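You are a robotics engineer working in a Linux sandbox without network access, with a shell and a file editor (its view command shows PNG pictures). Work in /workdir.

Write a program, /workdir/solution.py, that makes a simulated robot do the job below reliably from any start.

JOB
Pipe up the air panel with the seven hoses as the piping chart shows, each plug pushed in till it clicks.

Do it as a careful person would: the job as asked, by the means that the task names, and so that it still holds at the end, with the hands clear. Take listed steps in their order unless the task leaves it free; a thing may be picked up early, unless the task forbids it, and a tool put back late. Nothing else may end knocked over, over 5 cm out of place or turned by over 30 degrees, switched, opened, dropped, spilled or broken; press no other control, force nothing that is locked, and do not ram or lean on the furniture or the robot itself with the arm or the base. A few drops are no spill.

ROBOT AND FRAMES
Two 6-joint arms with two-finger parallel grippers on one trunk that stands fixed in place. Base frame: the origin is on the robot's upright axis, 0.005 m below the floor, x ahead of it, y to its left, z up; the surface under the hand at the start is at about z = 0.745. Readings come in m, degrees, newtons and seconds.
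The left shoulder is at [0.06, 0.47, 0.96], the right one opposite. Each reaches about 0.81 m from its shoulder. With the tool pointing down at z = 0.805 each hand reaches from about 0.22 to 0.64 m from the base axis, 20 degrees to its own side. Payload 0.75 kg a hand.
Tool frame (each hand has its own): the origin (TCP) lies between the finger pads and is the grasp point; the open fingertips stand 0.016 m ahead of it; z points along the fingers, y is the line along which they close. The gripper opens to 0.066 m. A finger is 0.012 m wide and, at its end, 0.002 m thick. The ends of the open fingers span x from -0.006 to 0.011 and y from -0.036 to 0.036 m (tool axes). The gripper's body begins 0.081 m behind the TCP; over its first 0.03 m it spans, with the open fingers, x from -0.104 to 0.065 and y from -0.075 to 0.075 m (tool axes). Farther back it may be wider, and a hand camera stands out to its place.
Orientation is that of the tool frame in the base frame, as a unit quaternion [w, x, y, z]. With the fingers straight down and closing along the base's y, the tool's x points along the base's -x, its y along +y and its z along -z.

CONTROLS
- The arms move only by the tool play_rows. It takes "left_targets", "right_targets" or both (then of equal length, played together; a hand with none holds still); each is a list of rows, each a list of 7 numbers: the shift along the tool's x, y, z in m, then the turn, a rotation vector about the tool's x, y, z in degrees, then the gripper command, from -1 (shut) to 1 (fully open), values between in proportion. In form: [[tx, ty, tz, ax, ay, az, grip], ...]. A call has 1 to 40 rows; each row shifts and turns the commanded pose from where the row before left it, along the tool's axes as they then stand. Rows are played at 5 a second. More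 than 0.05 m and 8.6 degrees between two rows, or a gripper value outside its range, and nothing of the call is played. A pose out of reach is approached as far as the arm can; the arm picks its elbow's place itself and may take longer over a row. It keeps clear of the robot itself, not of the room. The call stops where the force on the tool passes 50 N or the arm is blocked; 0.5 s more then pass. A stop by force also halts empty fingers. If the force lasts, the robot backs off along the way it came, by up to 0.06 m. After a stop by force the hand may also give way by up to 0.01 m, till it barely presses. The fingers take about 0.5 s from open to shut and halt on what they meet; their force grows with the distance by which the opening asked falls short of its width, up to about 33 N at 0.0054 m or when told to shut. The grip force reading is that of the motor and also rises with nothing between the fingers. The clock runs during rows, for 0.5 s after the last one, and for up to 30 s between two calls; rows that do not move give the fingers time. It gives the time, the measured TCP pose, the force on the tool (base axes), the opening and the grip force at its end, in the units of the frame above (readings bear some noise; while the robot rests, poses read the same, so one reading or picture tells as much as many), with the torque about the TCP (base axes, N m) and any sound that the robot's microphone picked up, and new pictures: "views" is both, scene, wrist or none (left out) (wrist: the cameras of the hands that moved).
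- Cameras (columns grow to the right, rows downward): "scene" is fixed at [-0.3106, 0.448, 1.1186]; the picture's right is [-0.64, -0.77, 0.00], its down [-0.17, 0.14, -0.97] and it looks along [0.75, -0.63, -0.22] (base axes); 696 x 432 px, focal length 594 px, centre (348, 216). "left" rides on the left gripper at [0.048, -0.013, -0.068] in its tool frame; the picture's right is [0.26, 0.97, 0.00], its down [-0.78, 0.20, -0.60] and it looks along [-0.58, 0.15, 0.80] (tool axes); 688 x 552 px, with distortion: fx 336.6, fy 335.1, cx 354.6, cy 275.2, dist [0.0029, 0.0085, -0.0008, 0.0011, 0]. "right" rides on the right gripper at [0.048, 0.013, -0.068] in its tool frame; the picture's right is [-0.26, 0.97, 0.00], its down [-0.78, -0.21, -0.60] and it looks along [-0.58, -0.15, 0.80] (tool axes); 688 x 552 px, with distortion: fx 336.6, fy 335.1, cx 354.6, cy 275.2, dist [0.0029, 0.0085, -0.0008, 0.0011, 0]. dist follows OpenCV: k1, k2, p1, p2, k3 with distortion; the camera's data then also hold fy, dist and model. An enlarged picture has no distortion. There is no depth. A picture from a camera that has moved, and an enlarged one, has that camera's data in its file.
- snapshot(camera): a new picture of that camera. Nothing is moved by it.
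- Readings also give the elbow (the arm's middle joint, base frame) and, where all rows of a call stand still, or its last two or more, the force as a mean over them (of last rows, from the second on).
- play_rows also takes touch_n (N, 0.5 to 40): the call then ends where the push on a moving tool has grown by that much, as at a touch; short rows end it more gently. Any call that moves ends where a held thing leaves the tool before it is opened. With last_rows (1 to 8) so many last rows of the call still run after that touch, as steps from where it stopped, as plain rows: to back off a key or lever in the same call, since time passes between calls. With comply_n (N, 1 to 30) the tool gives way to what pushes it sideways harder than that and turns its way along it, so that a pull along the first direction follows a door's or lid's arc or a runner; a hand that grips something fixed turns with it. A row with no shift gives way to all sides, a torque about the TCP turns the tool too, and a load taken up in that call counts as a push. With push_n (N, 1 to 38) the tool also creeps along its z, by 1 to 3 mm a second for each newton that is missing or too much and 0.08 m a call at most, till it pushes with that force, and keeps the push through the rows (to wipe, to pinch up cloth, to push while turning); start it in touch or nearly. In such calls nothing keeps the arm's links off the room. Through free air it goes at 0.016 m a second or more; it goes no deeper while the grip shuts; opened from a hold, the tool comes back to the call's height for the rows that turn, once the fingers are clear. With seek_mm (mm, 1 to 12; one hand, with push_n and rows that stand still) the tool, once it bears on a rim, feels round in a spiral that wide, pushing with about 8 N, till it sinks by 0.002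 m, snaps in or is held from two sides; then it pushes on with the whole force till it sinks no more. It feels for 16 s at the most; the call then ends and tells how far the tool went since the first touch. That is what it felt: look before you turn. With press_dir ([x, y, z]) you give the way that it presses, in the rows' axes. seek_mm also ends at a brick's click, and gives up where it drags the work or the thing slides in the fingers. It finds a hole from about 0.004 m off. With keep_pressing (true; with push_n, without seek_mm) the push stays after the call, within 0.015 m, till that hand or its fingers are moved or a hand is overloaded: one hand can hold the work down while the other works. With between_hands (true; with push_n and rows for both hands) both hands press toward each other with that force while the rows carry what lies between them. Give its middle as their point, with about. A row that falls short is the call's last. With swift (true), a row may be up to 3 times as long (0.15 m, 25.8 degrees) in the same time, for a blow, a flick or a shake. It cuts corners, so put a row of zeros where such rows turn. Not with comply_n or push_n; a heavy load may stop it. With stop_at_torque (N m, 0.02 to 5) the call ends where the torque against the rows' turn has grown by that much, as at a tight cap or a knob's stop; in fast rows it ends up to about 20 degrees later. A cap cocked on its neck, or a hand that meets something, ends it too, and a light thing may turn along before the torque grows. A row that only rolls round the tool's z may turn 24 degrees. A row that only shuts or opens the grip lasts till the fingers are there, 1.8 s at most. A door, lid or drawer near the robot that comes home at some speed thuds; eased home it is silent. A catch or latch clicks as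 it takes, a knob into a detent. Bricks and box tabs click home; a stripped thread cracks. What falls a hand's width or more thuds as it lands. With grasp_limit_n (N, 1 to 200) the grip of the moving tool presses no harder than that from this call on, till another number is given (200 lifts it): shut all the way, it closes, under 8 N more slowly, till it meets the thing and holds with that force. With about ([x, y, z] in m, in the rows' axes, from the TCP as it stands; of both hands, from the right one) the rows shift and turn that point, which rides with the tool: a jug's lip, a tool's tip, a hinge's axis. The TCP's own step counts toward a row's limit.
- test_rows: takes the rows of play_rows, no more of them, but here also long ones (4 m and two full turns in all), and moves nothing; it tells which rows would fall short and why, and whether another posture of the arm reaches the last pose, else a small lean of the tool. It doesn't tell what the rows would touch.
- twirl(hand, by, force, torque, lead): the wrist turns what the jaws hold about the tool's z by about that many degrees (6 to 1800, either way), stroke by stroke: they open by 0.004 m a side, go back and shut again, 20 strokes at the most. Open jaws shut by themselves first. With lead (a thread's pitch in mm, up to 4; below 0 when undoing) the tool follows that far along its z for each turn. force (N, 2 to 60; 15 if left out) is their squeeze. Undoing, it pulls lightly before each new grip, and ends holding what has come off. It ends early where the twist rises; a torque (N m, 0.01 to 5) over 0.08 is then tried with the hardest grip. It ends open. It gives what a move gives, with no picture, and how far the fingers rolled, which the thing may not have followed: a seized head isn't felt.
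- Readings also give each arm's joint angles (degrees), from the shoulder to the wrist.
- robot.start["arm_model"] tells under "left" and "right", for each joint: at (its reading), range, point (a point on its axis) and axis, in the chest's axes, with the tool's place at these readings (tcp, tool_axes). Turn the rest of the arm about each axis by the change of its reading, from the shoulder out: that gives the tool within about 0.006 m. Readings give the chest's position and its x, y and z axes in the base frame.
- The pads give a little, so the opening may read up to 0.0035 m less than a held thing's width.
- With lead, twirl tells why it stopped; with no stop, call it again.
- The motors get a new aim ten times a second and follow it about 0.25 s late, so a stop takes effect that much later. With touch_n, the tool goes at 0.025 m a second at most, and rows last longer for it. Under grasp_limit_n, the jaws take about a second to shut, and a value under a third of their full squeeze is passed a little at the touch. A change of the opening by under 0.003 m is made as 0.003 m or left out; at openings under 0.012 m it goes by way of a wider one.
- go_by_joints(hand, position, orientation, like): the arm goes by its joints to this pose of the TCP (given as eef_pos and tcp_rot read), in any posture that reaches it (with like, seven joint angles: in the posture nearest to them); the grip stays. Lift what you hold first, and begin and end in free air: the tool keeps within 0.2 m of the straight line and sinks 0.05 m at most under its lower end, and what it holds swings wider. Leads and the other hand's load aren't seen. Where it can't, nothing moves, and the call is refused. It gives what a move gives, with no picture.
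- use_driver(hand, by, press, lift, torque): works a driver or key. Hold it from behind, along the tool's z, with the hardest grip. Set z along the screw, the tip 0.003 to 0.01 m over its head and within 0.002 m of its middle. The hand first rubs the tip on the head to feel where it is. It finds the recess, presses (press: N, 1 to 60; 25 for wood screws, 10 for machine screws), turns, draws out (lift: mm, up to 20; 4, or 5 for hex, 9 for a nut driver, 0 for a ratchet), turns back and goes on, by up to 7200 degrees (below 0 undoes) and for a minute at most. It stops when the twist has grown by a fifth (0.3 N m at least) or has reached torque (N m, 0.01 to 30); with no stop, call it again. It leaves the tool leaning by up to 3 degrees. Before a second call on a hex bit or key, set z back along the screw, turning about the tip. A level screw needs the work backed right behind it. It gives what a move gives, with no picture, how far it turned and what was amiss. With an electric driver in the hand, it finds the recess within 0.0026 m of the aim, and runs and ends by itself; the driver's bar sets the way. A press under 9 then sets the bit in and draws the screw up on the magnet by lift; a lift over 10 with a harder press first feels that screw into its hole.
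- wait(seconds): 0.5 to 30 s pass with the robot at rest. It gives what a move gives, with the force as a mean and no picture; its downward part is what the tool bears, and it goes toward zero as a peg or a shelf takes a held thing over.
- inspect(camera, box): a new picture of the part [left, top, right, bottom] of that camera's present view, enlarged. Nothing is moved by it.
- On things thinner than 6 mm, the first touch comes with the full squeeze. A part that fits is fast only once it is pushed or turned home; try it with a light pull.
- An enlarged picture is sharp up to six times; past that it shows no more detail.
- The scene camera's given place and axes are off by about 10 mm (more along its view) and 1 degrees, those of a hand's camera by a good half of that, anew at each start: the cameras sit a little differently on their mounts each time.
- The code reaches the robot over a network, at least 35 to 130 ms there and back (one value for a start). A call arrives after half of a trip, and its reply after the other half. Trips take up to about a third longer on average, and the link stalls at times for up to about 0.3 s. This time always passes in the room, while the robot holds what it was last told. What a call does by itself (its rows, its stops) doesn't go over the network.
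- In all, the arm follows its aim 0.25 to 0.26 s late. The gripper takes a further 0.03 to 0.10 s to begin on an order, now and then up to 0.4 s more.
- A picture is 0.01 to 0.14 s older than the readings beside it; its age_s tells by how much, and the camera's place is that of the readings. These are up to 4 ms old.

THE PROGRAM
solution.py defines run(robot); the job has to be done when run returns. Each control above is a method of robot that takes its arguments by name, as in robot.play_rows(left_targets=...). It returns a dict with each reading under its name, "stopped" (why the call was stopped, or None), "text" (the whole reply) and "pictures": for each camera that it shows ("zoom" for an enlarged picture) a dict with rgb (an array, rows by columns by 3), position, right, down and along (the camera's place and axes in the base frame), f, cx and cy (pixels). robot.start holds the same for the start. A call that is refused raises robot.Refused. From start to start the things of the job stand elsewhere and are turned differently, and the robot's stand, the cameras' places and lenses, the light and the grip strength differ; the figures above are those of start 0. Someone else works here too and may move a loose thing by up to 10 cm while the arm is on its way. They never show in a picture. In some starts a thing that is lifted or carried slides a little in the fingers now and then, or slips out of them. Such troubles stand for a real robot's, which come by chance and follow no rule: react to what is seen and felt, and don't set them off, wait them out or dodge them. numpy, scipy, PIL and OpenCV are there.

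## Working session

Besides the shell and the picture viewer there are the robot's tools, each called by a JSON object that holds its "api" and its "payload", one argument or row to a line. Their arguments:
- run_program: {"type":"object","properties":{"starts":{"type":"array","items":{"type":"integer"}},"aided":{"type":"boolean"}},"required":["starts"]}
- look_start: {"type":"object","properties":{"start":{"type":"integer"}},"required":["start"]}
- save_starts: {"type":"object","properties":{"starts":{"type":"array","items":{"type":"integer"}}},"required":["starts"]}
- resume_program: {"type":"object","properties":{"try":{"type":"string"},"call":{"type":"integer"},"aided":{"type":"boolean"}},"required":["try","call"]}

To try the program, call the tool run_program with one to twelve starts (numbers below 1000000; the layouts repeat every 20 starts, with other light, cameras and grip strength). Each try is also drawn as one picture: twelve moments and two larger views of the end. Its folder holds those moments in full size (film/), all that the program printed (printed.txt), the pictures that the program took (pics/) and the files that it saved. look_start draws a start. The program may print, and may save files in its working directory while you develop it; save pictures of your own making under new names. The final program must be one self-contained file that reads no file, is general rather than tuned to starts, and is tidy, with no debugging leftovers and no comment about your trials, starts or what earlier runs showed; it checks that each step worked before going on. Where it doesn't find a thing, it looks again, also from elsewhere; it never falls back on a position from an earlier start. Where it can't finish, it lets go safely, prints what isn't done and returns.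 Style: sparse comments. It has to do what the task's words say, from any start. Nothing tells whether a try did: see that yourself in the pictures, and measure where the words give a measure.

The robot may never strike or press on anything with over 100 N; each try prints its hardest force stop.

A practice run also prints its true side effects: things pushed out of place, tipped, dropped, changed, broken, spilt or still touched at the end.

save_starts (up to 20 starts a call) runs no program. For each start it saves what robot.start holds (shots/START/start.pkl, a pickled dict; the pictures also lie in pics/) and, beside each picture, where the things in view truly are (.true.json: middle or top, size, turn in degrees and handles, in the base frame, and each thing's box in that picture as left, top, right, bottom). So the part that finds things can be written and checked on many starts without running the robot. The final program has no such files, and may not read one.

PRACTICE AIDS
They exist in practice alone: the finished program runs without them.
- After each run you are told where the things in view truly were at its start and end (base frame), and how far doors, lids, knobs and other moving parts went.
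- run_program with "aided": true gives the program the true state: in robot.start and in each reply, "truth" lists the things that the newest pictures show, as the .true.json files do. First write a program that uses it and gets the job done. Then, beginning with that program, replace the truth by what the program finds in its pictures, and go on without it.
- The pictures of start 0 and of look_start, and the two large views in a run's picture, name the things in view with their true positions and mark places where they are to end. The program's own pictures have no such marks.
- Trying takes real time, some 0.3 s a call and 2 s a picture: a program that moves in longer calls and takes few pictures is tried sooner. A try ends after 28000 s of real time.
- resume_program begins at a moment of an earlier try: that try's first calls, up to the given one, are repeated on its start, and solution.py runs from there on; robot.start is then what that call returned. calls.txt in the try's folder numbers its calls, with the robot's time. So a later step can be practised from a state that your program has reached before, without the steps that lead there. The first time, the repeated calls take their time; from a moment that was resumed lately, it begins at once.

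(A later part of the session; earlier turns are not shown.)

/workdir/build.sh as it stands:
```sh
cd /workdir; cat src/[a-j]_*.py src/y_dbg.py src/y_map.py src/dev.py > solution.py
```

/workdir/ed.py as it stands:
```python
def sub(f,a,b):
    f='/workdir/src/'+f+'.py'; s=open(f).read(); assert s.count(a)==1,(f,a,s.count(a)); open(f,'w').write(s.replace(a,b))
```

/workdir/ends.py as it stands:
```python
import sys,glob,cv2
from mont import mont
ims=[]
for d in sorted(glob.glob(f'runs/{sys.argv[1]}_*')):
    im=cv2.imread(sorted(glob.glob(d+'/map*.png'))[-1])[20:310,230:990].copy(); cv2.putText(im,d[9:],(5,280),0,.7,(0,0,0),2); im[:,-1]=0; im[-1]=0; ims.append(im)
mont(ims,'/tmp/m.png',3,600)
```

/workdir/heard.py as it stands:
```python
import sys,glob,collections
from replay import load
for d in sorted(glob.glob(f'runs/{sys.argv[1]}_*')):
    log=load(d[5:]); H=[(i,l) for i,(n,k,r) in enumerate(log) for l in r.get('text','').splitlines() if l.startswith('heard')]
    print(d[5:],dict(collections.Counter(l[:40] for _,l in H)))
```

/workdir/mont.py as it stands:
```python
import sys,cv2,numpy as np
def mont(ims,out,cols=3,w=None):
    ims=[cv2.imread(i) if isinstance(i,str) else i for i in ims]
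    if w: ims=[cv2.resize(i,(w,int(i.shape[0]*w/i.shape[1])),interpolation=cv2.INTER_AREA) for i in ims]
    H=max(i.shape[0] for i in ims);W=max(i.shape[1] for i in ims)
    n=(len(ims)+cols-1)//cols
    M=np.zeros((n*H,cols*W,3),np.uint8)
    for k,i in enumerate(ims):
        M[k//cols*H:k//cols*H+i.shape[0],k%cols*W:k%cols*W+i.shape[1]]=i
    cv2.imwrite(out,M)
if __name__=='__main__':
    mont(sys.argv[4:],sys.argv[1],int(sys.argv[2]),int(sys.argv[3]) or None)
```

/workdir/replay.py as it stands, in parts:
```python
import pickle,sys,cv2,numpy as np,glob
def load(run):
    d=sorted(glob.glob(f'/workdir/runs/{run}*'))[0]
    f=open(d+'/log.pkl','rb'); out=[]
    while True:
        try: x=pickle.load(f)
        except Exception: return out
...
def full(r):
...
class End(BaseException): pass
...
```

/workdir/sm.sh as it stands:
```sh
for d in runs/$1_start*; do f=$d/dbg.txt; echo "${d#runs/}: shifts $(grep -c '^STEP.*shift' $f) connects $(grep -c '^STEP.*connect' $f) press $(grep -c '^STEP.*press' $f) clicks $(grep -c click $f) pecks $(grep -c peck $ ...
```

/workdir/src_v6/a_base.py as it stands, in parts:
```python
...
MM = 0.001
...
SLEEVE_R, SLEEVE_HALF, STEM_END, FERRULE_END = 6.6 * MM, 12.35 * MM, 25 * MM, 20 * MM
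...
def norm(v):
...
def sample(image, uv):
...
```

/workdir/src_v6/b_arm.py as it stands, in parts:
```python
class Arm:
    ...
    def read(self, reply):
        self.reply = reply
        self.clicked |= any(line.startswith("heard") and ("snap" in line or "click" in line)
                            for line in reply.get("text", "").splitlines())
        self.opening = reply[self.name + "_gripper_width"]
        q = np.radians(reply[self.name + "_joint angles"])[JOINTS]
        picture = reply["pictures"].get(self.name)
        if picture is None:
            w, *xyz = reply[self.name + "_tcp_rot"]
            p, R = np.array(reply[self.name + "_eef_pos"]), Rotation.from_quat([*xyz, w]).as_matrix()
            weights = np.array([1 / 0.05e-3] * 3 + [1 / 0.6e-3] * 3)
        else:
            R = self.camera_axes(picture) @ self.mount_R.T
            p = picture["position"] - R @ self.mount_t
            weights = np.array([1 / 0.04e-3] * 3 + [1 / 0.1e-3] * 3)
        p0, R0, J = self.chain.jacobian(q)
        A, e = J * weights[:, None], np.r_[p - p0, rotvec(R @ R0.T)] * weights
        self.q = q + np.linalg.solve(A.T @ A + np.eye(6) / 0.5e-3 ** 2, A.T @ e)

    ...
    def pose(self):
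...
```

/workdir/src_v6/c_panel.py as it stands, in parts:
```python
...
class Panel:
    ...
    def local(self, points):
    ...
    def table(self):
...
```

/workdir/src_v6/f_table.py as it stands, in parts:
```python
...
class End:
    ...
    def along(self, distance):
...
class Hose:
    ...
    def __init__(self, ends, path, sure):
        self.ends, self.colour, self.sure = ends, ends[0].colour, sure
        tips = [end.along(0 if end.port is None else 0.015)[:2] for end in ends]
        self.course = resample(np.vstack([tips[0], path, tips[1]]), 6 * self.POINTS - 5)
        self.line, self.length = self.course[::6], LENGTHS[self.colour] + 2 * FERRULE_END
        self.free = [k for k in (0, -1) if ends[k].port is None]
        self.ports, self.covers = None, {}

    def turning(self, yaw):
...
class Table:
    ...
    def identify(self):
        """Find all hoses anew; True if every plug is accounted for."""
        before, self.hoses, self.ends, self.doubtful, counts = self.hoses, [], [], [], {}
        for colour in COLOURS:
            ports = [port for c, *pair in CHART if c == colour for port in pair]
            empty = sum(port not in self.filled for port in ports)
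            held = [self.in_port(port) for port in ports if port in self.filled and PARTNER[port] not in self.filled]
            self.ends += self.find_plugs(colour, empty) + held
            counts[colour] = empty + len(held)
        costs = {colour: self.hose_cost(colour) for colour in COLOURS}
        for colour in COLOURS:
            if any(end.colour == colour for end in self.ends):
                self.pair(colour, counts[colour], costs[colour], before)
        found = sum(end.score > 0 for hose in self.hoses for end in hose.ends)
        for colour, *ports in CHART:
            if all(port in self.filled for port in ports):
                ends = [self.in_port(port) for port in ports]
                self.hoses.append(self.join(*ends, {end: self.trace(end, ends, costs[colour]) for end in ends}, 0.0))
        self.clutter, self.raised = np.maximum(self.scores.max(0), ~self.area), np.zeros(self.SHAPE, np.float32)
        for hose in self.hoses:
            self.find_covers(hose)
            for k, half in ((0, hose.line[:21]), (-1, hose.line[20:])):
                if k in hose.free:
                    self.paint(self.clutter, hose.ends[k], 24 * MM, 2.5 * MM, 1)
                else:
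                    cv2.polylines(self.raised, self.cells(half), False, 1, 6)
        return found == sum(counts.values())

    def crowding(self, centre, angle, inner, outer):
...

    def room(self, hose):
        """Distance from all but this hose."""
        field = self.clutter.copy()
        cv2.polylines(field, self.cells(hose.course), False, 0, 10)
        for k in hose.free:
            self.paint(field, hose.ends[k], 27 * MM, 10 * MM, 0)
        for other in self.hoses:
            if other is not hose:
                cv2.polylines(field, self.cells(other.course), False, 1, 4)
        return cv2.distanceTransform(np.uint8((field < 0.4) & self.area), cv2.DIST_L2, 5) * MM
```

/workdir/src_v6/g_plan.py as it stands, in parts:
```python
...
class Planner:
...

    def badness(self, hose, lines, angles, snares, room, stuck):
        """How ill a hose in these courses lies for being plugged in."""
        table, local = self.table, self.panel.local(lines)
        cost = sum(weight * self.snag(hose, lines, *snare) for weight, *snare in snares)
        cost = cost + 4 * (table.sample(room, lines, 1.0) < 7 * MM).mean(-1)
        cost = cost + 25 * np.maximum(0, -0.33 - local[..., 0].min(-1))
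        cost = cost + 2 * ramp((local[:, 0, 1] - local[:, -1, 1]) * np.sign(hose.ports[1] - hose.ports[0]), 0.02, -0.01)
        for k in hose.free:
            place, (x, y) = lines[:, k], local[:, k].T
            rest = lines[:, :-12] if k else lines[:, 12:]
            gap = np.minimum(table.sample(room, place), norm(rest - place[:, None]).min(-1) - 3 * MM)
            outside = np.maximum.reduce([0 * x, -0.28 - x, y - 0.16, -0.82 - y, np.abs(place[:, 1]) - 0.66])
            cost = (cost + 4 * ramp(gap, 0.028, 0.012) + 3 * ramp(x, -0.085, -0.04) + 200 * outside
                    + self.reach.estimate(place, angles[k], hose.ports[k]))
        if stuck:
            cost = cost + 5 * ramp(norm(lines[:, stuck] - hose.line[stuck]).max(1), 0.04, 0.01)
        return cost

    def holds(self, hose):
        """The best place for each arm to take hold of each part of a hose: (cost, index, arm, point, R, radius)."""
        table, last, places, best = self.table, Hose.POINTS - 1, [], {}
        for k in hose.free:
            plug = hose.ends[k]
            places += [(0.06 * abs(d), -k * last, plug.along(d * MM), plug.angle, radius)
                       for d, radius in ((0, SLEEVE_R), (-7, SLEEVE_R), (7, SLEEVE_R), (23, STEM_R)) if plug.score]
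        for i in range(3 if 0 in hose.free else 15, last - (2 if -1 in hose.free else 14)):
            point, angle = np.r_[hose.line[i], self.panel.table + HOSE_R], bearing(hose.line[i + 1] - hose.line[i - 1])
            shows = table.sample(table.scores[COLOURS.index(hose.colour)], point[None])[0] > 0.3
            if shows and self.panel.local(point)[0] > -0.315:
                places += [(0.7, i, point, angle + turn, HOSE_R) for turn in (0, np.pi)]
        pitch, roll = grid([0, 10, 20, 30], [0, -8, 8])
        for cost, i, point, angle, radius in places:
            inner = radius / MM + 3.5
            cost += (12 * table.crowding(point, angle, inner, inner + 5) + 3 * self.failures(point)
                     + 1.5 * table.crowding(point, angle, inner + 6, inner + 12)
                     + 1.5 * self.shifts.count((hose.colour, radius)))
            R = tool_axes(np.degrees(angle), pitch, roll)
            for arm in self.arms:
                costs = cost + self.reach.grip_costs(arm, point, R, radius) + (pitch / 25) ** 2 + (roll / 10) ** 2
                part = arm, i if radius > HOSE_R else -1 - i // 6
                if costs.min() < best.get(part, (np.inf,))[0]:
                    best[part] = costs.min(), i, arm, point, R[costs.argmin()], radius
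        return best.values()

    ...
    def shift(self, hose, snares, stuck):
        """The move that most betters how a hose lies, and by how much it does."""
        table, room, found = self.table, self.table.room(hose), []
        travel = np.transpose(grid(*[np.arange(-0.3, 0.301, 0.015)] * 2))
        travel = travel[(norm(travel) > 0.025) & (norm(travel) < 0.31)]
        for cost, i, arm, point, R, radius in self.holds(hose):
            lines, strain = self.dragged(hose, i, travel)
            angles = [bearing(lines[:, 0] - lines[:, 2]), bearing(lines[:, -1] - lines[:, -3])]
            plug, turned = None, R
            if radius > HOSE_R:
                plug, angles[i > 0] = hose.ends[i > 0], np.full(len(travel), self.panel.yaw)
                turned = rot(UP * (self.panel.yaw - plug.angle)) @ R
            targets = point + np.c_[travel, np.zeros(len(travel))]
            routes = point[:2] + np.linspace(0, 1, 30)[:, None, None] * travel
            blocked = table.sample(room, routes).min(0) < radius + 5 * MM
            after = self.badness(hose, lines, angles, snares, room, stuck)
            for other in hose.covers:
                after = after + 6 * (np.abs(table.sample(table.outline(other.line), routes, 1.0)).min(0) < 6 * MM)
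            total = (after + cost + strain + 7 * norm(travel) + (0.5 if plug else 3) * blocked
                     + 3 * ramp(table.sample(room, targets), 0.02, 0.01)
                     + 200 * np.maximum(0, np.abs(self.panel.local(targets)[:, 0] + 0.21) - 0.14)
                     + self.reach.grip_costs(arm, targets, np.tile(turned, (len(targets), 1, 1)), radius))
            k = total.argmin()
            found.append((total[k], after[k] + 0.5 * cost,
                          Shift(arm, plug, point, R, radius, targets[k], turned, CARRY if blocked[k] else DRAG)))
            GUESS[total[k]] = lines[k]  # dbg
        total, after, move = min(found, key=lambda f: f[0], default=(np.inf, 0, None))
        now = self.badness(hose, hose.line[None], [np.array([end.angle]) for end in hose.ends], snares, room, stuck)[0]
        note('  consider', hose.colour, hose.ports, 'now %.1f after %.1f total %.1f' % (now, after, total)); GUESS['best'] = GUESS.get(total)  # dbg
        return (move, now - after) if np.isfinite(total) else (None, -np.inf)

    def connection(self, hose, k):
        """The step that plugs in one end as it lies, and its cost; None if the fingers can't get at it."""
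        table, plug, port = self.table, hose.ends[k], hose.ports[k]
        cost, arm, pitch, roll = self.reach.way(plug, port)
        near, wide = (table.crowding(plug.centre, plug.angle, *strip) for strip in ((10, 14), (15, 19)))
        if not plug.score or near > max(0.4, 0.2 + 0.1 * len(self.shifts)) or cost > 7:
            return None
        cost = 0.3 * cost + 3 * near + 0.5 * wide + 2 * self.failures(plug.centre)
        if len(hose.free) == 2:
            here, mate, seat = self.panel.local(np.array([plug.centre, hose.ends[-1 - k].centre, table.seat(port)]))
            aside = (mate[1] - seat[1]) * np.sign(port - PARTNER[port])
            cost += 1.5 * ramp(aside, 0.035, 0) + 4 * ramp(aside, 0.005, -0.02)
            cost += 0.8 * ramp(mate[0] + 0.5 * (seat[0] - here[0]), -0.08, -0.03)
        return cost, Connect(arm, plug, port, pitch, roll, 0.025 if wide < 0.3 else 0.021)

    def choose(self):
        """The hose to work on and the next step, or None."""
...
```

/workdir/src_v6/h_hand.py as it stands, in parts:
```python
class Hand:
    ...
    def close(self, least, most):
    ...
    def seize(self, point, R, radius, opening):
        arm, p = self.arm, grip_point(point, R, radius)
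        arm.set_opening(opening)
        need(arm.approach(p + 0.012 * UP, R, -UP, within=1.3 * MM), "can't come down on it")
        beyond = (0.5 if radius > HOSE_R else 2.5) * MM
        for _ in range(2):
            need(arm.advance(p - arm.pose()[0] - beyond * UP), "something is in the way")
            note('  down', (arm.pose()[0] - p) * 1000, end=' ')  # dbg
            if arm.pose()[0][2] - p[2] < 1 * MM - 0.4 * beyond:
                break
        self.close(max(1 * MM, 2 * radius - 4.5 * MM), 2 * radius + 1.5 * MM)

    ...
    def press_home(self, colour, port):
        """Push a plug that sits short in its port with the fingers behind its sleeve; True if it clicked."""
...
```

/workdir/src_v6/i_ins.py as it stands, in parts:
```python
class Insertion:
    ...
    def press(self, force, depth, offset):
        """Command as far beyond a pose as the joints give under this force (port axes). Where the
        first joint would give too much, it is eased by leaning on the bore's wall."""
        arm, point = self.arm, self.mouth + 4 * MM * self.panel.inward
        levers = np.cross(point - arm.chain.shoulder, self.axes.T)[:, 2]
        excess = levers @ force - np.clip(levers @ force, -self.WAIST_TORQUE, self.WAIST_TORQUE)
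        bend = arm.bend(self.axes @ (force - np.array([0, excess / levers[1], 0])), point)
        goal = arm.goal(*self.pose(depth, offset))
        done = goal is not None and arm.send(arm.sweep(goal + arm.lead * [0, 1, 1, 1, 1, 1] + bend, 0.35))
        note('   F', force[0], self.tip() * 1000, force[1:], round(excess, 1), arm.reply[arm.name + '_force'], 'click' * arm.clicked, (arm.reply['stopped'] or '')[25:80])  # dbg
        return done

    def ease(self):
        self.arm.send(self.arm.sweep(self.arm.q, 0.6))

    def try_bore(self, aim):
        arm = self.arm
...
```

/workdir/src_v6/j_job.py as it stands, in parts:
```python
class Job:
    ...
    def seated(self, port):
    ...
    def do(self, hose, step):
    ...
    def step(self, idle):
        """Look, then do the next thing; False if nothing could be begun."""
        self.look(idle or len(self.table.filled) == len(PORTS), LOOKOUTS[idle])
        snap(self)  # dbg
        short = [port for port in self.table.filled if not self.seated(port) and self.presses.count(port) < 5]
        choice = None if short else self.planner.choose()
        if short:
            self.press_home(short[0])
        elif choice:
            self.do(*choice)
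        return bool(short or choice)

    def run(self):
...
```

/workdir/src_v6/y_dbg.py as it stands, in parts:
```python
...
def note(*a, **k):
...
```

View /tmp/m.png

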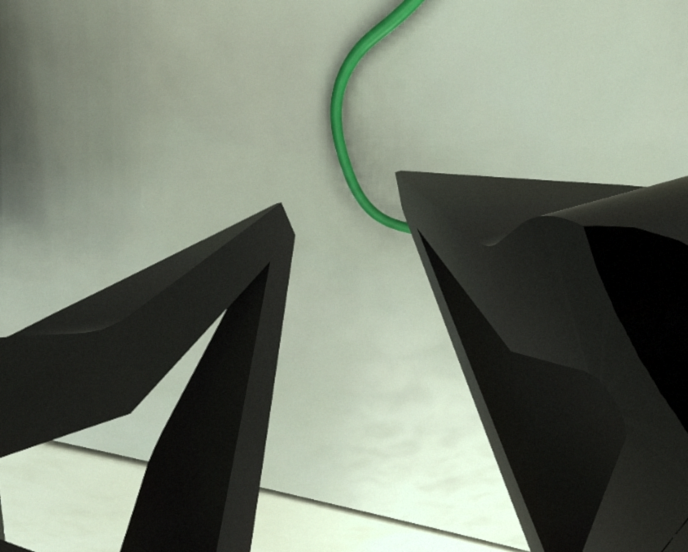

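```bash
cd /workdir; cat > /tmp/e.py <<'E'
import sys; sys.path.insert(0,'/workdir')
from ed import sub
sub('b_arm','''        self.opening = reply[self.name + "_gripper_width"]
''','''        self.opening, self.force = reply[self.name + "_gripper_width"], np.array(reply[self.name + "_force"])
''')
sub('h_hand','''            if arm.pose()[0][2] - p[2] < 1 * MM - 0.4 * beyond:
                break
        self.close(max(1 * MM, ''','''            if arm.pose()[0][2] - p[2] < 1 * MM - 0.4 * beyond or arm.force[2] > 10:
                break
        self.close(max(0.4 * MM, ''')
sub('h_hand',"note('  down', (arm.pose()[0] - p) * 1000, end=' ')","note('  down', (arm.pose()[0] - p) * 1000, arm.force[2], end=' ')")
sub('i_ins','''[25:80])  # dbg
        return done
''','''[25:80])  # dbg
        # A blocked arm drops its command, and the push with it.
        if force[0] > 13 and norm(arm.force) < 7:
            note('TROUBLE dropped', done)  # dbg
            arm.cmd, done = arm.q.copy(), False
        return done
''')
sub('f_table','''        self.ports, self.covers = None, {}
''','''        self.ports, self.room, self.covers = None, None, {}
''')
sub('f_table','''        return found == sum(counts.values())
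''','''        for hose in self.hoses:
            hose.room = self.room(hose)
        return found == sum(counts.values())
''')
sub('f_table','''    def room(self, hose):
''','''    def flanked(self, hose, point):
        """Whether another hose runs so close along a sleeve that the fingers would take it too."""
        return self.sample(hose.room, point[None])[0] < 7.5 * MM

    def room(self, hose):
''')
sub('g_plan','''        table, room, found = self.table, self.table.room(hose), []
''','''        table, room, found = self.table, hose.room, []
''')
sub('g_plan','''    def badness(self, hose, lines, angles, snares, room, stuck):''','''    def badness(self, hose, lines, angles, snares, stuck):''')
sub('g_plan','''        table, local = self.table, self.panel.local(lines)
''','''        table, room, local = self.table, hose.room, self.panel.local(lines)
''')
sub('g_plan','''self.badness(hose, lines, angles, snares, room, stuck)''','''self.badness(hose, lines, angles, snares, stuck)''')
sub('g_plan',''' for end in hose.ends], snares, room, stuck)[0]''',''' for end in hose.ends], snares, stuck)[0]''')
sub('g_plan','''                     + 1.5 * self.shifts.count((hose.colour, radius)))''','''                     + 6 * (radius == SLEEVE_R and table.flanked(hose, point))
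                     + 1.5 * self.shifts.count((hose.colour, radius)))''')
sub('g_plan','''((10, 14), (15, 19)))
''','''((10, 14), (15, 19)))
        if near < 0.4 and table.flanked(hose, plug.along(-2 * MM)): note('  FLANKED', port, table.sample(hose.room, plug.along(-2 * MM)[None]) * 1000)  # dbg
        near = max(near, 0.65 * table.flanked(hose, plug.along(-2 * MM)))
''')
sub('j_job','''        short = [port for port in self.table.filled if not self.seated(port) and self.presses.count(port) < 5]
        choice = None if short else self.planner.choose()
        if short:
            self.press_home(short[0])
        elif choice:
            self.do(*choice)
        return bool(short or choice)
''','''        short = [port for port in self.table.filled if not self.seated(port) and self.presses.count(port) < 7]
        port = min(short, key=self.presses.count, default=None)
        # A plug that resists may have a loose hose in its way; it is pressed again when the rest is done.
        choice = None if short and self.presses.count(port) < 3 else self.planner.choose()
        if choice:
            self.do(*choice)
        elif short:
            self.press_home(port)
        return bool(short or choice)
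''')
E
python /tmp/e.py; sh build.sh; mkdir -p /tmp/rp; for s in 811 609 1001 1006 1009 1015; do (mkdir -p /tmp/rp/$s; cd /tmp/rp/$s; rm -f dbg.txt; timeout 560 python /workdir/replay.py 031_start$s > out.txt 2>&1 ) & done; wait; for s in 811 609 1001 1006 1009 1015; do echo == $s; head -3 /tmp/rp/$s/out.txt; grep -E "FLANKED|^STEP" /tmp/rp/$s/dbg.txt | grep -A1 FLANKED | cut -c1-100; tail -1 /tmp/rp/$s/dbg.txt | cut -c1-100; done
```

```text
== 811
DIVERGED at 134 inspect play_rows
  FLANKED 8 [5.53]
STEP 1 111 call 49 shift yellow [4, 2] left hose [376. 342.] -> [376. 402.] 0.034
  FLANKED 8 [5.53]
STEP 2 145 call 63 connect blue [521. 151.] -30 to 0 left 25 0 sure 99
  FLANKED 8 [5.53]
STEP 3 203 call 99 connect blue [521. 111.] -20 to 1 left 15 0 sure 99
  FLANKED 8 [5.53]
STEP 4 243 call 125 shift yellow [7, 9] right plug [ 406. -252.] -> [ 376. -282.] 0.034
  loose [0. 0. 0.] turn 0.0 tilt 0.0 q 0.67
== 609
Clicked home: the blue hose from REGULATOR OUT to MANIFOLD IN
Clicked home: the blue hose from MANIFOLD 2 to VALVE P
Clicked home: the yellow hose from MANIFOLD 1 to START 1 IN
  FLANKED 1 [3.02]
STEP 1 122 call 51 shift yellow [2, 4] left hose [415. 407.] -> [310. 512.] 0.034
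  FLANKED 1 [6.83]
STEP 2 160 call 65 shift blue [8, 3] left hose [359. 154.] -> [344.   4.] 0.034
  FLANKED 1 [6.45]
STEP 3 199 call 79 connect yellow [505. 240.] 5 to 6 left 15 0 sure 99
END real 253 MB 519
== 1001
Clicked home: the blue hose from REGULATOR OUT to MANIFOLD IN
Clicked home: the blue hose from MANIFOLD 2 to VALVE P
Clicked home: the yellow hose from MANIFOLD 1 to START 1 IN
END real 250 MB 541
== 1006
Trying again: 'right'
Trying again: 'right'
Trying again: 'right'
END real 126 MB 547
== 1009
DIVERGED at 84 inspect play_rows
  hose -2.0 0.83 
== 1015
Trying again: 'left'
Trying again: 'left'
Trying again: 'left'
END real 227 MB 594
```

{"api": "run_program", "payload": {
  "starts": [811,1113,1114,1116,1117,1118,1119,1120,1122]
}}

```text
start 811: the program ran to its end; ended at 1037 s after 569 calls; force stops 0; side effects: none; picture: runs/032_start811/film.png
truly, at the start (base frame, m): blue hose middle [0.373, -0.055, 0.742]; blue plug middle [0.488, -0.066, 0.745], turned -104.0 degrees; blue plug middle [0.477, -0.112, 0.745], turned -105.0 degrees; blue hose middle [0.408, 0.16, 0.741]; blue plug middle [0.519, 0.152, 0.745], turned -120.0 degrees; blue plug middle [0.519, 0.112, 0.745], turned -97.0 degrees; yellow hose middle [0.391, 0.306, 0.741]; yellow plug middle [0.478, 0.307, 0.745], turned -131.0 degrees; yellow plug middle [0.459, 0.223, 0.745], turned -130.0 degrees; yellow hose middle [0.346, -0.163, 0.742]; yellow plug middle [0.416, -0.188, 0.745], turned -156.0 degrees; yellow plug middle [0.406, -0.251, 0.745], turned -143.0 degrees; yellow hose middle [0.415, -0.031, 0.741]; yellow plug middle [0.456, 0.048, 0.745], turned -52.0 degrees; yellow plug middle [0.52, -0.015, 0.745], turned -84.0 degrees; red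 hose middle [0.435, -0.337, 0.741]
truly, at the end (base frame, m): blue hose middle [0.445, -0.024, 0.753]; blue plug middle [0.535, 0.102, 0.768], turned -86.0 degrees; blue plug middle [0.553, -0.13, 0.768], turned -86.0 degrees; blue hose middle [0.415, 0.19, 0.753]; blue plug middle [0.526, 0.232, 0.768], turned -86.0 degrees; blue plug middle [0.53, 0.176, 0.768], turned -86.0 degrees; yellow hose middle [0.45, 0.085, 0.756]; yellow plug middle [0.534, 0.139, 0.768], turned -85.0 degrees; yellow plug middle [0.54, 0.054, 0.768], turned -86.0 degrees; yellow hose middle [0.465, -0.129, 0.755]; yellow plug middle [0.548, -0.072, 0.768], turned -86.0 degrees; yellow plug middle [0.555, -0.168, 0.768], turned -86.0 degrees; yellow hose middle [0.455, -0.02, 0.756]; yellow plug middle [0.541, 0.016, 0.768], turned -86.0 degrees; yellow plug middle [0.545, -0.035, 0.768], turned -86.0 degrees; red hose middle [0.479, -0.289, 0.755]
Clicked home: the blue hose from REGULATOR OUT to MANIFOLD IN
Clicked home: the blue hose from MANIFOLD 2 to VALVE P
Clicked home: the yellow hose from MANIFOLD 1 to START 1 IN
Clicked home: the yellow hose from START 1 OUT to START 2 IN
Clicked home: the yellow hose from START 2 OUT to VALVE X
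Clicked home: the red hose from VALVE A to CYLINDER DOWN
Clicked home: the green hose from VALVE B to CYLINDER UP

start 1113: the program ran to its end; ended at 1271 s after 667 calls; force stops 0; side effects: none; picture: runs/032_start1113/film.png
truly, at the start (base frame, m): blue hose middle [0.346, 0.104, 0.735]; blue plug middle [0.471, 0.093, 0.739], turned -114.0 degrees; blue plug middle [0.443, 0.083, 0.739], turned -79.0 degrees; blue hose middle [0.366, 0.206, 0.735]; blue plug middle [0.424, 0.311, 0.739], turned -38.0 degrees; blue plug middle [0.462, 0.273, 0.739], turned -34.0 degrees; yellow hose middle [0.407, 0.353, 0.735]; yellow plug middle [0.475, 0.421, 0.739], turned -42.0 degrees; yellow plug middle [0.503, 0.335, 0.739], turned -88.0 degrees; yellow hose middle [0.344, -0.159, 0.737]; yellow plug middle [0.379, -0.076, 0.739], turned -17.0 degrees; yellow plug middle [0.347, -0.074, 0.739], turned 5.0 degrees; yellow hose middle [0.421, 0.15, 0.736]; yellow plug middle [0.507, 0.188, 0.739], turned -85.0 degrees; yellow plug middle [0.51, 0.139, 0.739], turned -84.0 degrees; red hose middle [0.413, -0.241, 0.735]
truly, at the end (base frame, m): blue hose middle [0.444, 0.18, 0.747]; blue plug middle [0.538, 0.3, 0.762], turned -87.0 degrees; blue plug middle [0.549, 0.069, 0.762], turned -87.0 degrees; blue hose middle [0.421, 0.395, 0.744]; blue plug middle [0.531, 0.428, 0.762], turned -86.0 degrees; blue plug middle [0.534, 0.373, 0.762], turned -87.0 degrees; yellow hose middle [0.45, 0.293, 0.747]; yellow plug middle [0.536, 0.336, 0.762], turned -87.0 degrees; yellow plug middle [0.54, 0.251, 0.762], turned -87.0 degrees; yellow hose middle [0.462, 0.076, 0.749]; yellow plug middle [0.546, 0.127, 0.762], turned -87.0 degrees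; yellow plug middle [0.552, 0.032, 0.762], turned -87.0 degrees; yellow hose middle [0.456, 0.183, 0.748]; yellow plug middle [0.542, 0.215, 0.762], turned -87.0 degrees; yellow plug middle [0.544, 0.164, 0.762], turned -87.0 degrees; green plug middle [0.564, -0.191, 0.762], turned -88.0 degrees
Clicked home: the blue hose from REGULATOR OUT to MANIFOLD IN
Clicked home: the blue hose from MANIFOLD 2 to VALVE P
Clicked home: the yellow hose from MANIFOLD 1 to START 1 IN
Clicked home: the yellow hose from START 1 OUT to START 2 IN
Clicked home: the yellow hose from START 2 OUT to VALVE X
Clicked home: the red hose from VALVE A to CYLINDER DOWN
Clicked home: the green hose from VALVE B to CYLINDER UP

start 1114: the program ran to its end; ended at 994 s after 521 calls; force stops 0; side effects: none; picture: runs/032_start1114/film.png
truly, at the start (base frame, m): blue hose middle [0.343, -0.184, 0.735]; blue plug middle [0.442, -0.153, 0.739], turned -76.0 degrees; blue plug middle [0.471, -0.195, 0.739], turned -97.0 degrees; blue hose middle [0.411, 0.184, 0.735]; blue plug middle [0.513, 0.124, 0.739], turned -135.0 degrees; blue plug middle [0.445, 0.062, 0.739], turned -165.0 degrees; yellow hose middle [0.284, 0.076, 0.735]; yellow plug middle [0.334, 0.16, 0.739], turned -35.0 degrees; yellow plug middle [0.353, 0.127, 0.739], turned -44.0 degrees; yellow hose middle [0.315, -0.28, 0.739]; yellow plug middle [0.424, -0.309, 0.739], turned -111.0 degrees; yellow plug middle [0.345, -0.36, 0.739], turned -127.0 degrees; yellow hose middle [0.349, -0.029, 0.735]; yellow plug middle [0.406, 0.048, 0.739], turned -50.0 degrees; yellow plug middle [0.456, -0.042, 0.739], turned -90.0 degrees; red hose middle [0.328, -0.373, 0.735]
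truly, at the end (base frame, m): blue hose middle [0.401, -0.058, 0.747]; blue plug middle [0.51, 0.051, 0.763], turned -93.0 degrees; blue plug middle [0.488, -0.188, 0.763], turned -95.0 degrees; blue hose middle [0.405, 0.171, 0.748]; blue plug middle [0.52, 0.186, 0.763], turned -95.0 degrees; blue plug middle [0.516, 0.128, 0.763], turned -95.0 degrees; yellow hose middle [0.426, 0.033, 0.752]; yellow plug middle [0.512, 0.09, 0.763], turned -94.0 degrees; yellow plug middle [0.505, 0.002, 0.763], turned -95.0 degrees; yellow hose middle [0.403, -0.169, 0.75]; yellow plug middle [0.494, -0.128, 0.763], turned -95.0 degrees; yellow plug middle [0.485, -0.226, 0.764], turned -95.0 degrees; yellow hose middle [0.411, -0.05, 0.751]; yellow plug middle [0.502, -0.037, 0.763], turned -95.0 degrees; yellow plug middle [0.497, -0.089, 0.763], turned -95.0 degrees; red hose middle [0.381, -0.305, 0.748]
Clicked home: the blue hose from REGULATOR OUT to MANIFOLD IN
Clicked home: the blue hose from MANIFOLD 2 to VALVE P
Clicked home: the yellow hose from MANIFOLD 1 to START 1 IN
Clicked home: the yellow hose from START 1 OUT to START 2 IN
Clicked home: the yellow hose from START 2 OUT to VALVE X
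Clicked home: the red hose from VALVE A to CYLINDER DOWN
Clicked home: the green hose from VALVE B to CYLINDER UP

start 1116: the program ran to its end; ended at 1024 s after 509 calls; force stops 0; side effects: none; picture: runs/032_start1116/film.png
truly, at the start (base frame, m): blue hose middle [0.369, -0.089, 0.734]; blue plug middle [0.476, -0.072, 0.738], turned -94.0 degrees; blue plug middle [0.49, -0.109, 0.738], turned -94.0 degrees; blue hose middle [0.359, 0.191, 0.734]; blue plug middle [0.481, 0.19, 0.738], turned -102.0 degrees; blue plug middle [0.439, 0.096, 0.738], turned -138.0 degrees; yellow hose middle [0.4, 0.278, 0.735]; yellow plug middle [0.495, 0.299, 0.738], turned -89.0 degrees; yellow plug middle [0.482, 0.237, 0.738], turned -110.0 degrees; yellow hose middle [0.34, -0.314, 0.736]; yellow plug middle [0.419, -0.285, 0.738], turned -90.0 degrees; yellow plug middle [0.435, -0.305, 0.738], turned -71.0 degrees; yellow hose middle [0.373, 0.004, 0.735]; yellow plug middle [0.456, 0.026, 0.738], turned -110.0 degrees; yellow plug middle [0.467, -0.01, 0.738], turned -83.0 degrees; red hose middle [0.29, -0.337, 0.735]
truly, at the end (base frame, m): blue hose middle [0.446, -0.001, 0.749]; blue plug middle [0.551, 0.106, 0.761], turned -93.0 degrees; blue plug middle [0.538, -0.125, 0.761], turned -94.0 degrees; blue hose middle [0.444, 0.216, 0.747]; blue plug middle [0.56, 0.235, 0.761], turned -94.0 degrees; blue plug middle [0.556, 0.179, 0.761], turned -93.0 degrees; yellow hose middle [0.463, 0.102, 0.748]; yellow plug middle [0.553, 0.143, 0.761], turned -93.0 degrees; yellow plug middle [0.548, 0.058, 0.761], turned -94.0 degrees; yellow hose middle [0.451, -0.108, 0.749]; yellow plug middle [0.541, -0.067, 0.761], turned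 -93.0 degrees; yellow plug middle [0.534, -0.162, 0.761], turned -94.0 degrees; yellow hose middle [0.455, -0.005, 0.749]; yellow plug middle [0.545, 0.021, 0.761], turned -93.0 degrees; yellow plug middle [0.543, -0.03, 0.761], turned -93.0 degrees; red hose middle [0.432, -0.238, 0.748]
Clicked home: the blue hose from REGULATOR OUT to MANIFOLD IN
Clicked home: the blue hose from MANIFOLD 2 to VALVE P
Clicked home: the yellow hose from MANIFOLD 1 to START 1 IN
Clicked home: the yellow hose from START 1 OUT to START 2 IN
Clicked home: the yellow hose from START 2 OUT to VALVE X
Clicked home: the red hose from VALVE A to CYLINDER DOWN
Clicked home: the green hose from VALVE B to CYLINDER UP

start 1117: the program ran to its end; ended at 1080 s after 551 calls; force stops 0; side effects: none; picture: runs/032_start1117/film.png
truly, at the start (base frame, m): blue hose middle [0.43, 0.118, 0.738]; blue plug middle [0.542, 0.095, 0.737], turned -111.0 degrees; blue plug middle [0.525, 0.05, 0.737], turned -111.0 degrees; blue hose middle [0.322, 0.345, 0.734]; blue plug middle [0.429, 0.328, 0.738], turned -123.0 degrees; blue plug middle [0.428, 0.281, 0.737], turned -108.0 degrees; yellow hose middle [0.412, 0.391, 0.736]; yellow plug middle [0.493, 0.443, 0.737], turned -70.0 degrees; yellow plug middle [0.502, 0.394, 0.737], turned -70.0 degrees; yellow hose middle [0.428, -0.034, 0.734]; yellow plug middle [0.513, -0.079, 0.737], turned -131.0 degrees; yellow plug middle [0.478, -0.105, 0.737], turned -125.0 degrees; yellow hose middle [0.398, 0.21, 0.734]; yellow plug middle [0.485, 0.175, 0.737], turned -127.0 degrees; yellow plug middle [0.456, 0.137, 0.737], turned -126.0 degrees; red hose middle [0.424, -0.28, 0.734]
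truly, at the end (base frame, m): blue hose middle [0.45, 0.161, 0.746]; blue plug middle [0.547, 0.28, 0.76], turned -87.0 degrees; blue plug middle [0.555, 0.049, 0.76], turned -88.0 degrees; blue hose middle [0.429, 0.376, 0.746]; blue plug middle [0.542, 0.41, 0.761], turned -88.0 degrees; blue plug middle [0.544, 0.355, 0.761], turned -88.0 degrees; yellow hose middle [0.458, 0.273, 0.75]; yellow plug middle [0.546, 0.318, 0.761], turned -87.0 degrees; yellow plug middle [0.548, 0.233, 0.761], turned -88.0 degrees; yellow hose middle [0.466, 0.057, 0.755]; yellow plug middle [0.553, 0.108, 0.76], turned -88.0 degrees; yellow plug middle [0.557, 0.012, 0.761], turned -87.0 degrees; yellow hose middle [0.463, 0.166, 0.747]; yellow plug middle [0.55, 0.196, 0.76], turned -88.0 degrees; yellow plug middle [0.552, 0.145, 0.76], turned -88.0 degrees; red hose middle [0.462, -0.072, 0.749]
Clicked home: the blue hose from REGULATOR OUT to MANIFOLD IN
Clicked home: the blue hose from MANIFOLD 2 to VALVE P
Clicked home: the yellow hose from MANIFOLD 1 to START 1 IN
Clicked home: the yellow hose from START 1 OUT to START 2 IN
Clicked home: the yellow hose from START 2 OUT to VALVE X
Clicked home: the red hose from VALVE A to CYLINDER DOWN
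Clicked home: the green hose from VALVE B to CYLINDER UP

start 1118: the program ran to its end; ended at 1055 s after 532 calls; force stops 0; side effects: none; picture: runs/032_start1118/film.png
truly, at the start (base frame, m): blue hose middle [0.371, 0.039, 0.744]; blue plug middle [0.497, 0.032, 0.747], turned -77.0 degrees; blue plug middle [0.468, 0.043, 0.746], turned -76.0 degrees; blue hose middle [0.422, 0.37, 0.742]; blue plug middle [0.549, 0.309, 0.746], turned -131.0 degrees; blue plug middle [0.467, 0.288, 0.746], turned -120.0 degrees; yellow hose middle [0.437, 0.482, 0.743]; yellow plug middle [0.527, 0.497, 0.746], turned -100.0 degrees; yellow plug middle [0.525, 0.436, 0.746], turned -106.0 degrees; yellow hose middle [0.4, -0.145, 0.743]; yellow plug middle [0.49, -0.12, 0.746], turned -89.0 degrees; yellow plug middle [0.491, -0.168, 0.746], turned -89.0 degrees; yellow hose middle [0.414, 0.263, 0.743]; yellow plug middle [0.508, 0.221, 0.746], turned -129.0 degrees; yellow plug middle [0.451, 0.181, 0.746], turned -132.0 degrees; red hose middle [0.315, -0.272, 0.742]
truly, at the end (base frame, m): blue hose middle [0.466, 0.152, 0.754]; blue plug middle [0.561, 0.274, 0.77], turned -89.0 degrees; blue plug middle [0.566, 0.032, 0.77], turned -89.0 degrees; blue hose middle [0.445, 0.367, 0.755]; blue plug middle [0.558, 0.41, 0.77], turned -89.0 degrees; blue plug middle [0.559, 0.352, 0.77], turned -89.0 degrees; yellow hose middle [0.473, 0.266, 0.757]; yellow plug middle [0.56, 0.313, 0.771], turned -89.0 degrees; yellow plug middle [0.562, 0.224, 0.77], turned -89.0 degrees; yellow hose middle [0.478, 0.041, 0.757]; yellow plug middle [0.565, 0.093, 0.77], turned -89.0 degrees; yellow plug middle [0.567, -0.007, 0.771], turned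 -89.0 degrees; yellow hose middle [0.473, 0.154, 0.757]; yellow plug middle [0.562, 0.185, 0.771], turned -89.0 degrees; yellow plug middle [0.563, 0.132, 0.77], turned -89.0 degrees; red hose middle [0.47, -0.092, 0.758]
Clicked home: the blue hose from REGULATOR OUT to MANIFOLD IN
Clicked home: the blue hose from MANIFOLD 2 to VALVE P
Clicked home: the yellow hose from MANIFOLD 1 to START 1 IN
Clicked home: the yellow hose from START 1 OUT to START 2 IN
Clicked home: the yellow hose from START 2 OUT to VALVE X
Clicked home: the red hose from VALVE A to CYLINDER DOWN
Clicked home: the green hose from VALVE B to CYLINDER UP

start 1119: the program ran to its end; ended at 989 s after 542 calls; force stops 0; side effects: none; picture: runs/032_start1119/film.png
truly, at the start (base frame, m): blue hose middle [0.444, 0.12, 0.746]; blue plug middle [0.563, 0.115, 0.75], turned -105.0 degrees; blue plug middle [0.551, 0.069, 0.75], turned -105.0 degrees; blue hose middle [0.419, 0.286, 0.746]; blue plug middle [0.524, 0.343, 0.75], turned -77.0 degrees; blue plug middle [0.54, 0.282, 0.75], turned -77.0 degrees; yellow hose middle [0.421, 0.404, 0.746]; yellow plug middle [0.508, 0.465, 0.75], turned -68.0 degrees; yellow plug middle [0.512, 0.37, 0.75], turned -87.0 degrees; yellow hose middle [0.375, -0.087, 0.746]; yellow plug middle [0.482, -0.064, 0.75], turned -86.0 degrees; yellow plug middle [0.441, -0.144, 0.75], turned -115.0 degrees; yellow hose middle [0.385, 0.184, 0.746]; yellow plug middle [0.474, 0.189, 0.75], turned -95.0 degrees; yellow plug middle [0.476, 0.16, 0.75], turned -97.0 degrees; red hose middle [0.472, -0.241, 0.746]
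truly, at the end (base frame, m): blue hose middle [0.467, 0.159, 0.759]; blue plug middle [0.561, 0.283, 0.774], turned -88.0 degrees; blue plug middle [0.569, 0.042, 0.774], turned -89.0 degrees; blue hose middle [0.443, 0.384, 0.758]; blue plug middle [0.556, 0.419, 0.774], turned -88.0 degrees; blue plug middle [0.56, 0.361, 0.774], turned -88.0 degrees; yellow hose middle [0.474, 0.275, 0.758]; yellow plug middle [0.561, 0.322, 0.773], turned -88.0 degrees; yellow plug middle [0.564, 0.233, 0.774], turned -88.0 degrees; yellow hose middle [0.481, 0.048, 0.76]; yellow plug middle [0.567, 0.102, 0.774], turned -88.0 degrees; yellow plug middle [0.571, 0.004, 0.773], turned -89.0 degrees; yellow hose middle [0.477, 0.165, 0.76]; yellow plug middle [0.565, 0.194, 0.773], turned -88.0 degrees; yellow plug middle [0.567, 0.141, 0.774], turned -88.0 degrees; red hose middle [0.475, -0.087, 0.76]
Clicked home: the blue hose from REGULATOR OUT to MANIFOLD IN
Clicked home: the blue hose from MANIFOLD 2 to VALVE P
Clicked home: the yellow hose from MANIFOLD 1 to START 1 IN
Clicked home: the yellow hose from START 1 OUT to START 2 IN
Clicked home: the yellow hose from START 2 OUT to VALVE X
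Clicked home: the red hose from VALVE A to CYLINDER DOWN
Clicked home: the green hose from VALVE B to CYLINDER UP

start 1120: the program ran to its end; ended at 966 s after 508 calls; force stops 0; side effects: none; picture: runs/032_start1120/film.png
truly, at the start (base frame, m): blue hose middle [0.36, -0.168, 0.748]; blue plug middle [0.478, -0.146, 0.752], turned -102.0 degrees; blue plug middle [0.469, -0.238, 0.752], turned -118.0 degrees; blue hose middle [0.314, 0.054, 0.748]; blue plug middle [0.406, 0.137, 0.752], turned -82.0 degrees; blue plug middle [0.442, -0.013, 0.752], turned -109.0 degrees; yellow hose middle [0.392, 0.091, 0.748]; yellow plug middle [0.489, 0.085, 0.752], turned -104.0 degrees; yellow plug middle [0.473, 0.059, 0.752], turned -96.0 degrees; yellow hose middle [0.377, -0.426, 0.75]; yellow plug middle [0.476, -0.399, 0.752], turned -85.0 degrees; yellow plug middle [0.451, -0.426, 0.752], turned -79.0 degrees; yellow hose middle [0.361, -0.09, 0.748]; yellow plug middle [0.43, -0.04, 0.752], turned -75.0 degrees; yellow plug middle [0.459, -0.069, 0.752], turned -67.0 degrees; red hose middle [0.331, -0.517, 0.748]
truly, at the end (base frame, m): blue hose middle [0.397, -0.092, 0.761]; blue plug middle [0.495, 0.032, 0.777], turned -90.0 degrees; blue plug middle [0.493, -0.217, 0.776], turned -91.0 degrees; blue hose middle [0.38, 0.137, 0.763]; blue plug middle [0.496, 0.172, 0.777], turned -90.0 degrees; blue plug middle [0.496, 0.112, 0.776], turned -91.0 degrees; yellow hose middle [0.406, 0.025, 0.763]; yellow plug middle [0.495, 0.072, 0.776], turned -90.0 degrees; yellow plug middle [0.495, -0.02, 0.776], turned -91.0 degrees; yellow hose middle [0.407, -0.212, 0.761]; yellow plug middle [0.493, -0.154, 0.776],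 turned -90.0 degrees; yellow plug middle [0.492, -0.257, 0.777], turned -91.0 degrees; yellow hose middle [0.405, -0.085, 0.763]; yellow plug middle [0.495, -0.059, 0.777], turned -91.0 degrees; yellow plug middle [0.494, -0.114, 0.776], turned -90.0 degrees; red hose middle [0.394, -0.342, 0.76]
Clicked home: the blue hose from REGULATOR OUT to MANIFOLD IN
Clicked home: the blue hose from MANIFOLD 2 to VALVE P
Clicked home: the yellow hose from MANIFOLD 1 to START 1 IN
Clicked home: the yellow hose from START 1 OUT to START 2 IN
Clicked home: the yellow hose from START 2 OUT to VALVE X
Clicked home: the red hose from VALVE A to CYLINDER DOWN
Clicked home: the green hose from VALVE B to CYLINDER UP

start 1122: the program ran to its end; ended at 1259 s after 641 calls; force stops 0; side effects: none; picture: runs/032_start1122/film.png
truly, at the start (base frame, m): blue hose middle [0.412, 0.1, 0.738]; blue plug middle [0.531, 0.097, 0.742], turned -103.0 degrees; blue plug middle [0.521, 0.05, 0.742], turned -103.0 degrees; blue hose middle [0.418, 0.239, 0.738]; blue plug middle [0.534, 0.272, 0.742], turned -76.0 degrees; blue plug middle [0.527, 0.249, 0.742], turned -58.0 degrees; yellow hose middle [0.426, 0.371, 0.738]; yellow plug middle [0.503, 0.434, 0.742], turned -71.0 degrees; yellow plug middle [0.522, 0.36, 0.742], turned -83.0 degrees; yellow hose middle [0.316, -0.147, 0.738]; yellow plug middle [0.395, -0.107, 0.742], turned -79.0 degrees; yellow plug middle [0.411, -0.138, 0.742], turned -80.0 degrees; yellow hose middle [0.388, 0.166, 0.74]; yellow plug middle [0.496, 0.177, 0.742], turned -86.0 degrees; yellow plug middle [0.441, 0.085, 0.742], turned -124.0 degrees; red hose middle [0.34, -0.298, 0.738]
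truly, at the end (base frame, m): blue hose middle [0.458, 0.143, 0.75]; blue plug middle [0.553, 0.267, 0.767], turned -88.0 degrees; blue plug middle [0.558, 0.022, 0.767], turned -90.0 degrees; blue hose middle [0.437, 0.388, 0.752]; blue plug middle [0.551, 0.405, 0.767], turned -89.0 degrees; blue plug middle [0.552, 0.346, 0.767], turned -89.0 degrees; yellow hose middle [0.465, 0.257, 0.753]; yellow plug middle [0.552, 0.307, 0.766], turned -89.0 degrees; yellow plug middle [0.554, 0.216, 0.767], turned -89.0 degrees; yellow hose middle [0.47, 0.03, 0.752]; yellow plug middle [0.557, 0.083, 0.767], turned -89.0 degrees; yellow plug middle [0.558, -0.018, 0.767], turned -89.0 degrees; yellow hose middle [0.466, 0.153, 0.751]; yellow plug middle [0.555, 0.177, 0.767], turned -89.0 degrees; yellow plug middle [0.556, 0.123, 0.766], turned -89.0 degrees; red hose middle [0.461, -0.107, 0.753]
Clicked home: the blue hose from REGULATOR OUT to MANIFOLD IN
Clicked home: the blue hose from MANIFOLD 2 to VALVE P
Clicked home: the yellow hose from MANIFOLD 1 to START 1 IN
Clicked home: the yellow hose from START 1 OUT to START 2 IN
Clicked home: the yellow hose from START 2 OUT to VALVE X
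Clicked home: the red hose from VALVE A to CYLINDER DOWN
Clicked home: the green hose from VALVE B to CYLINDER UP
```

```bash
cd /workdir; sh sm.sh 032; python heard.py 032; python ends.py 032
```

```text
032_start1113: shifts 8 connects 14 press 1 clicks 14 pecks 15 END real 1358 MB 511
032_start1114: shifts 6 connects 14 press 0 clicks 14 pecks 15 END real 1025 MB 394
032_start1116: shifts 6 connects 14 press 0 clicks 14 pecks 14 END real 1055 MB 523
032_start1117: shifts 5 connects 14 press 1 clicks 14 pecks 14 END real 1108 MB 570
032_start1118: shifts 2 connects 14 press 0 clicks 14 pecks 15 END real 1048 MB 406
032_start1119: shifts 4 connects 14 press 0 clicks 14 pecks 15 END real 1025 MB 457
   4 c124 connect blue [550. 76.] -15 to 8 left 20 0 => TROUBLE dropped False
   13 c349 connect yellow [460. -66.] -70 to 9 right 15 8 => TROUBLE dropped False
032_start1120: shifts 3 connects 14 press 0 clicks 14 pecks 15 END real 974 MB 428
032_start1122: shifts 5 connects 14 press 0 clicks 14 pecks 14 END real 1243 MB 478
032_start811: shifts 5 connects 14 press 1 clicks 14 pecks 16 END real 1092 MB 501
032_start1113 {'heard: snap': 14}
032_start1114 {'heard: snap': 14}
032_start1116 {'heard: snap': 14}
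032_start1117 {'heard: snap': 14}
032_start1118 {'heard: snap': 14}
032_start1119 {'heard: snap': 14}
032_start1120 {'heard: snap': 14}
032_start1122 {'heard: snap': 14}
032_start811 {'heard: snap': 14}
```

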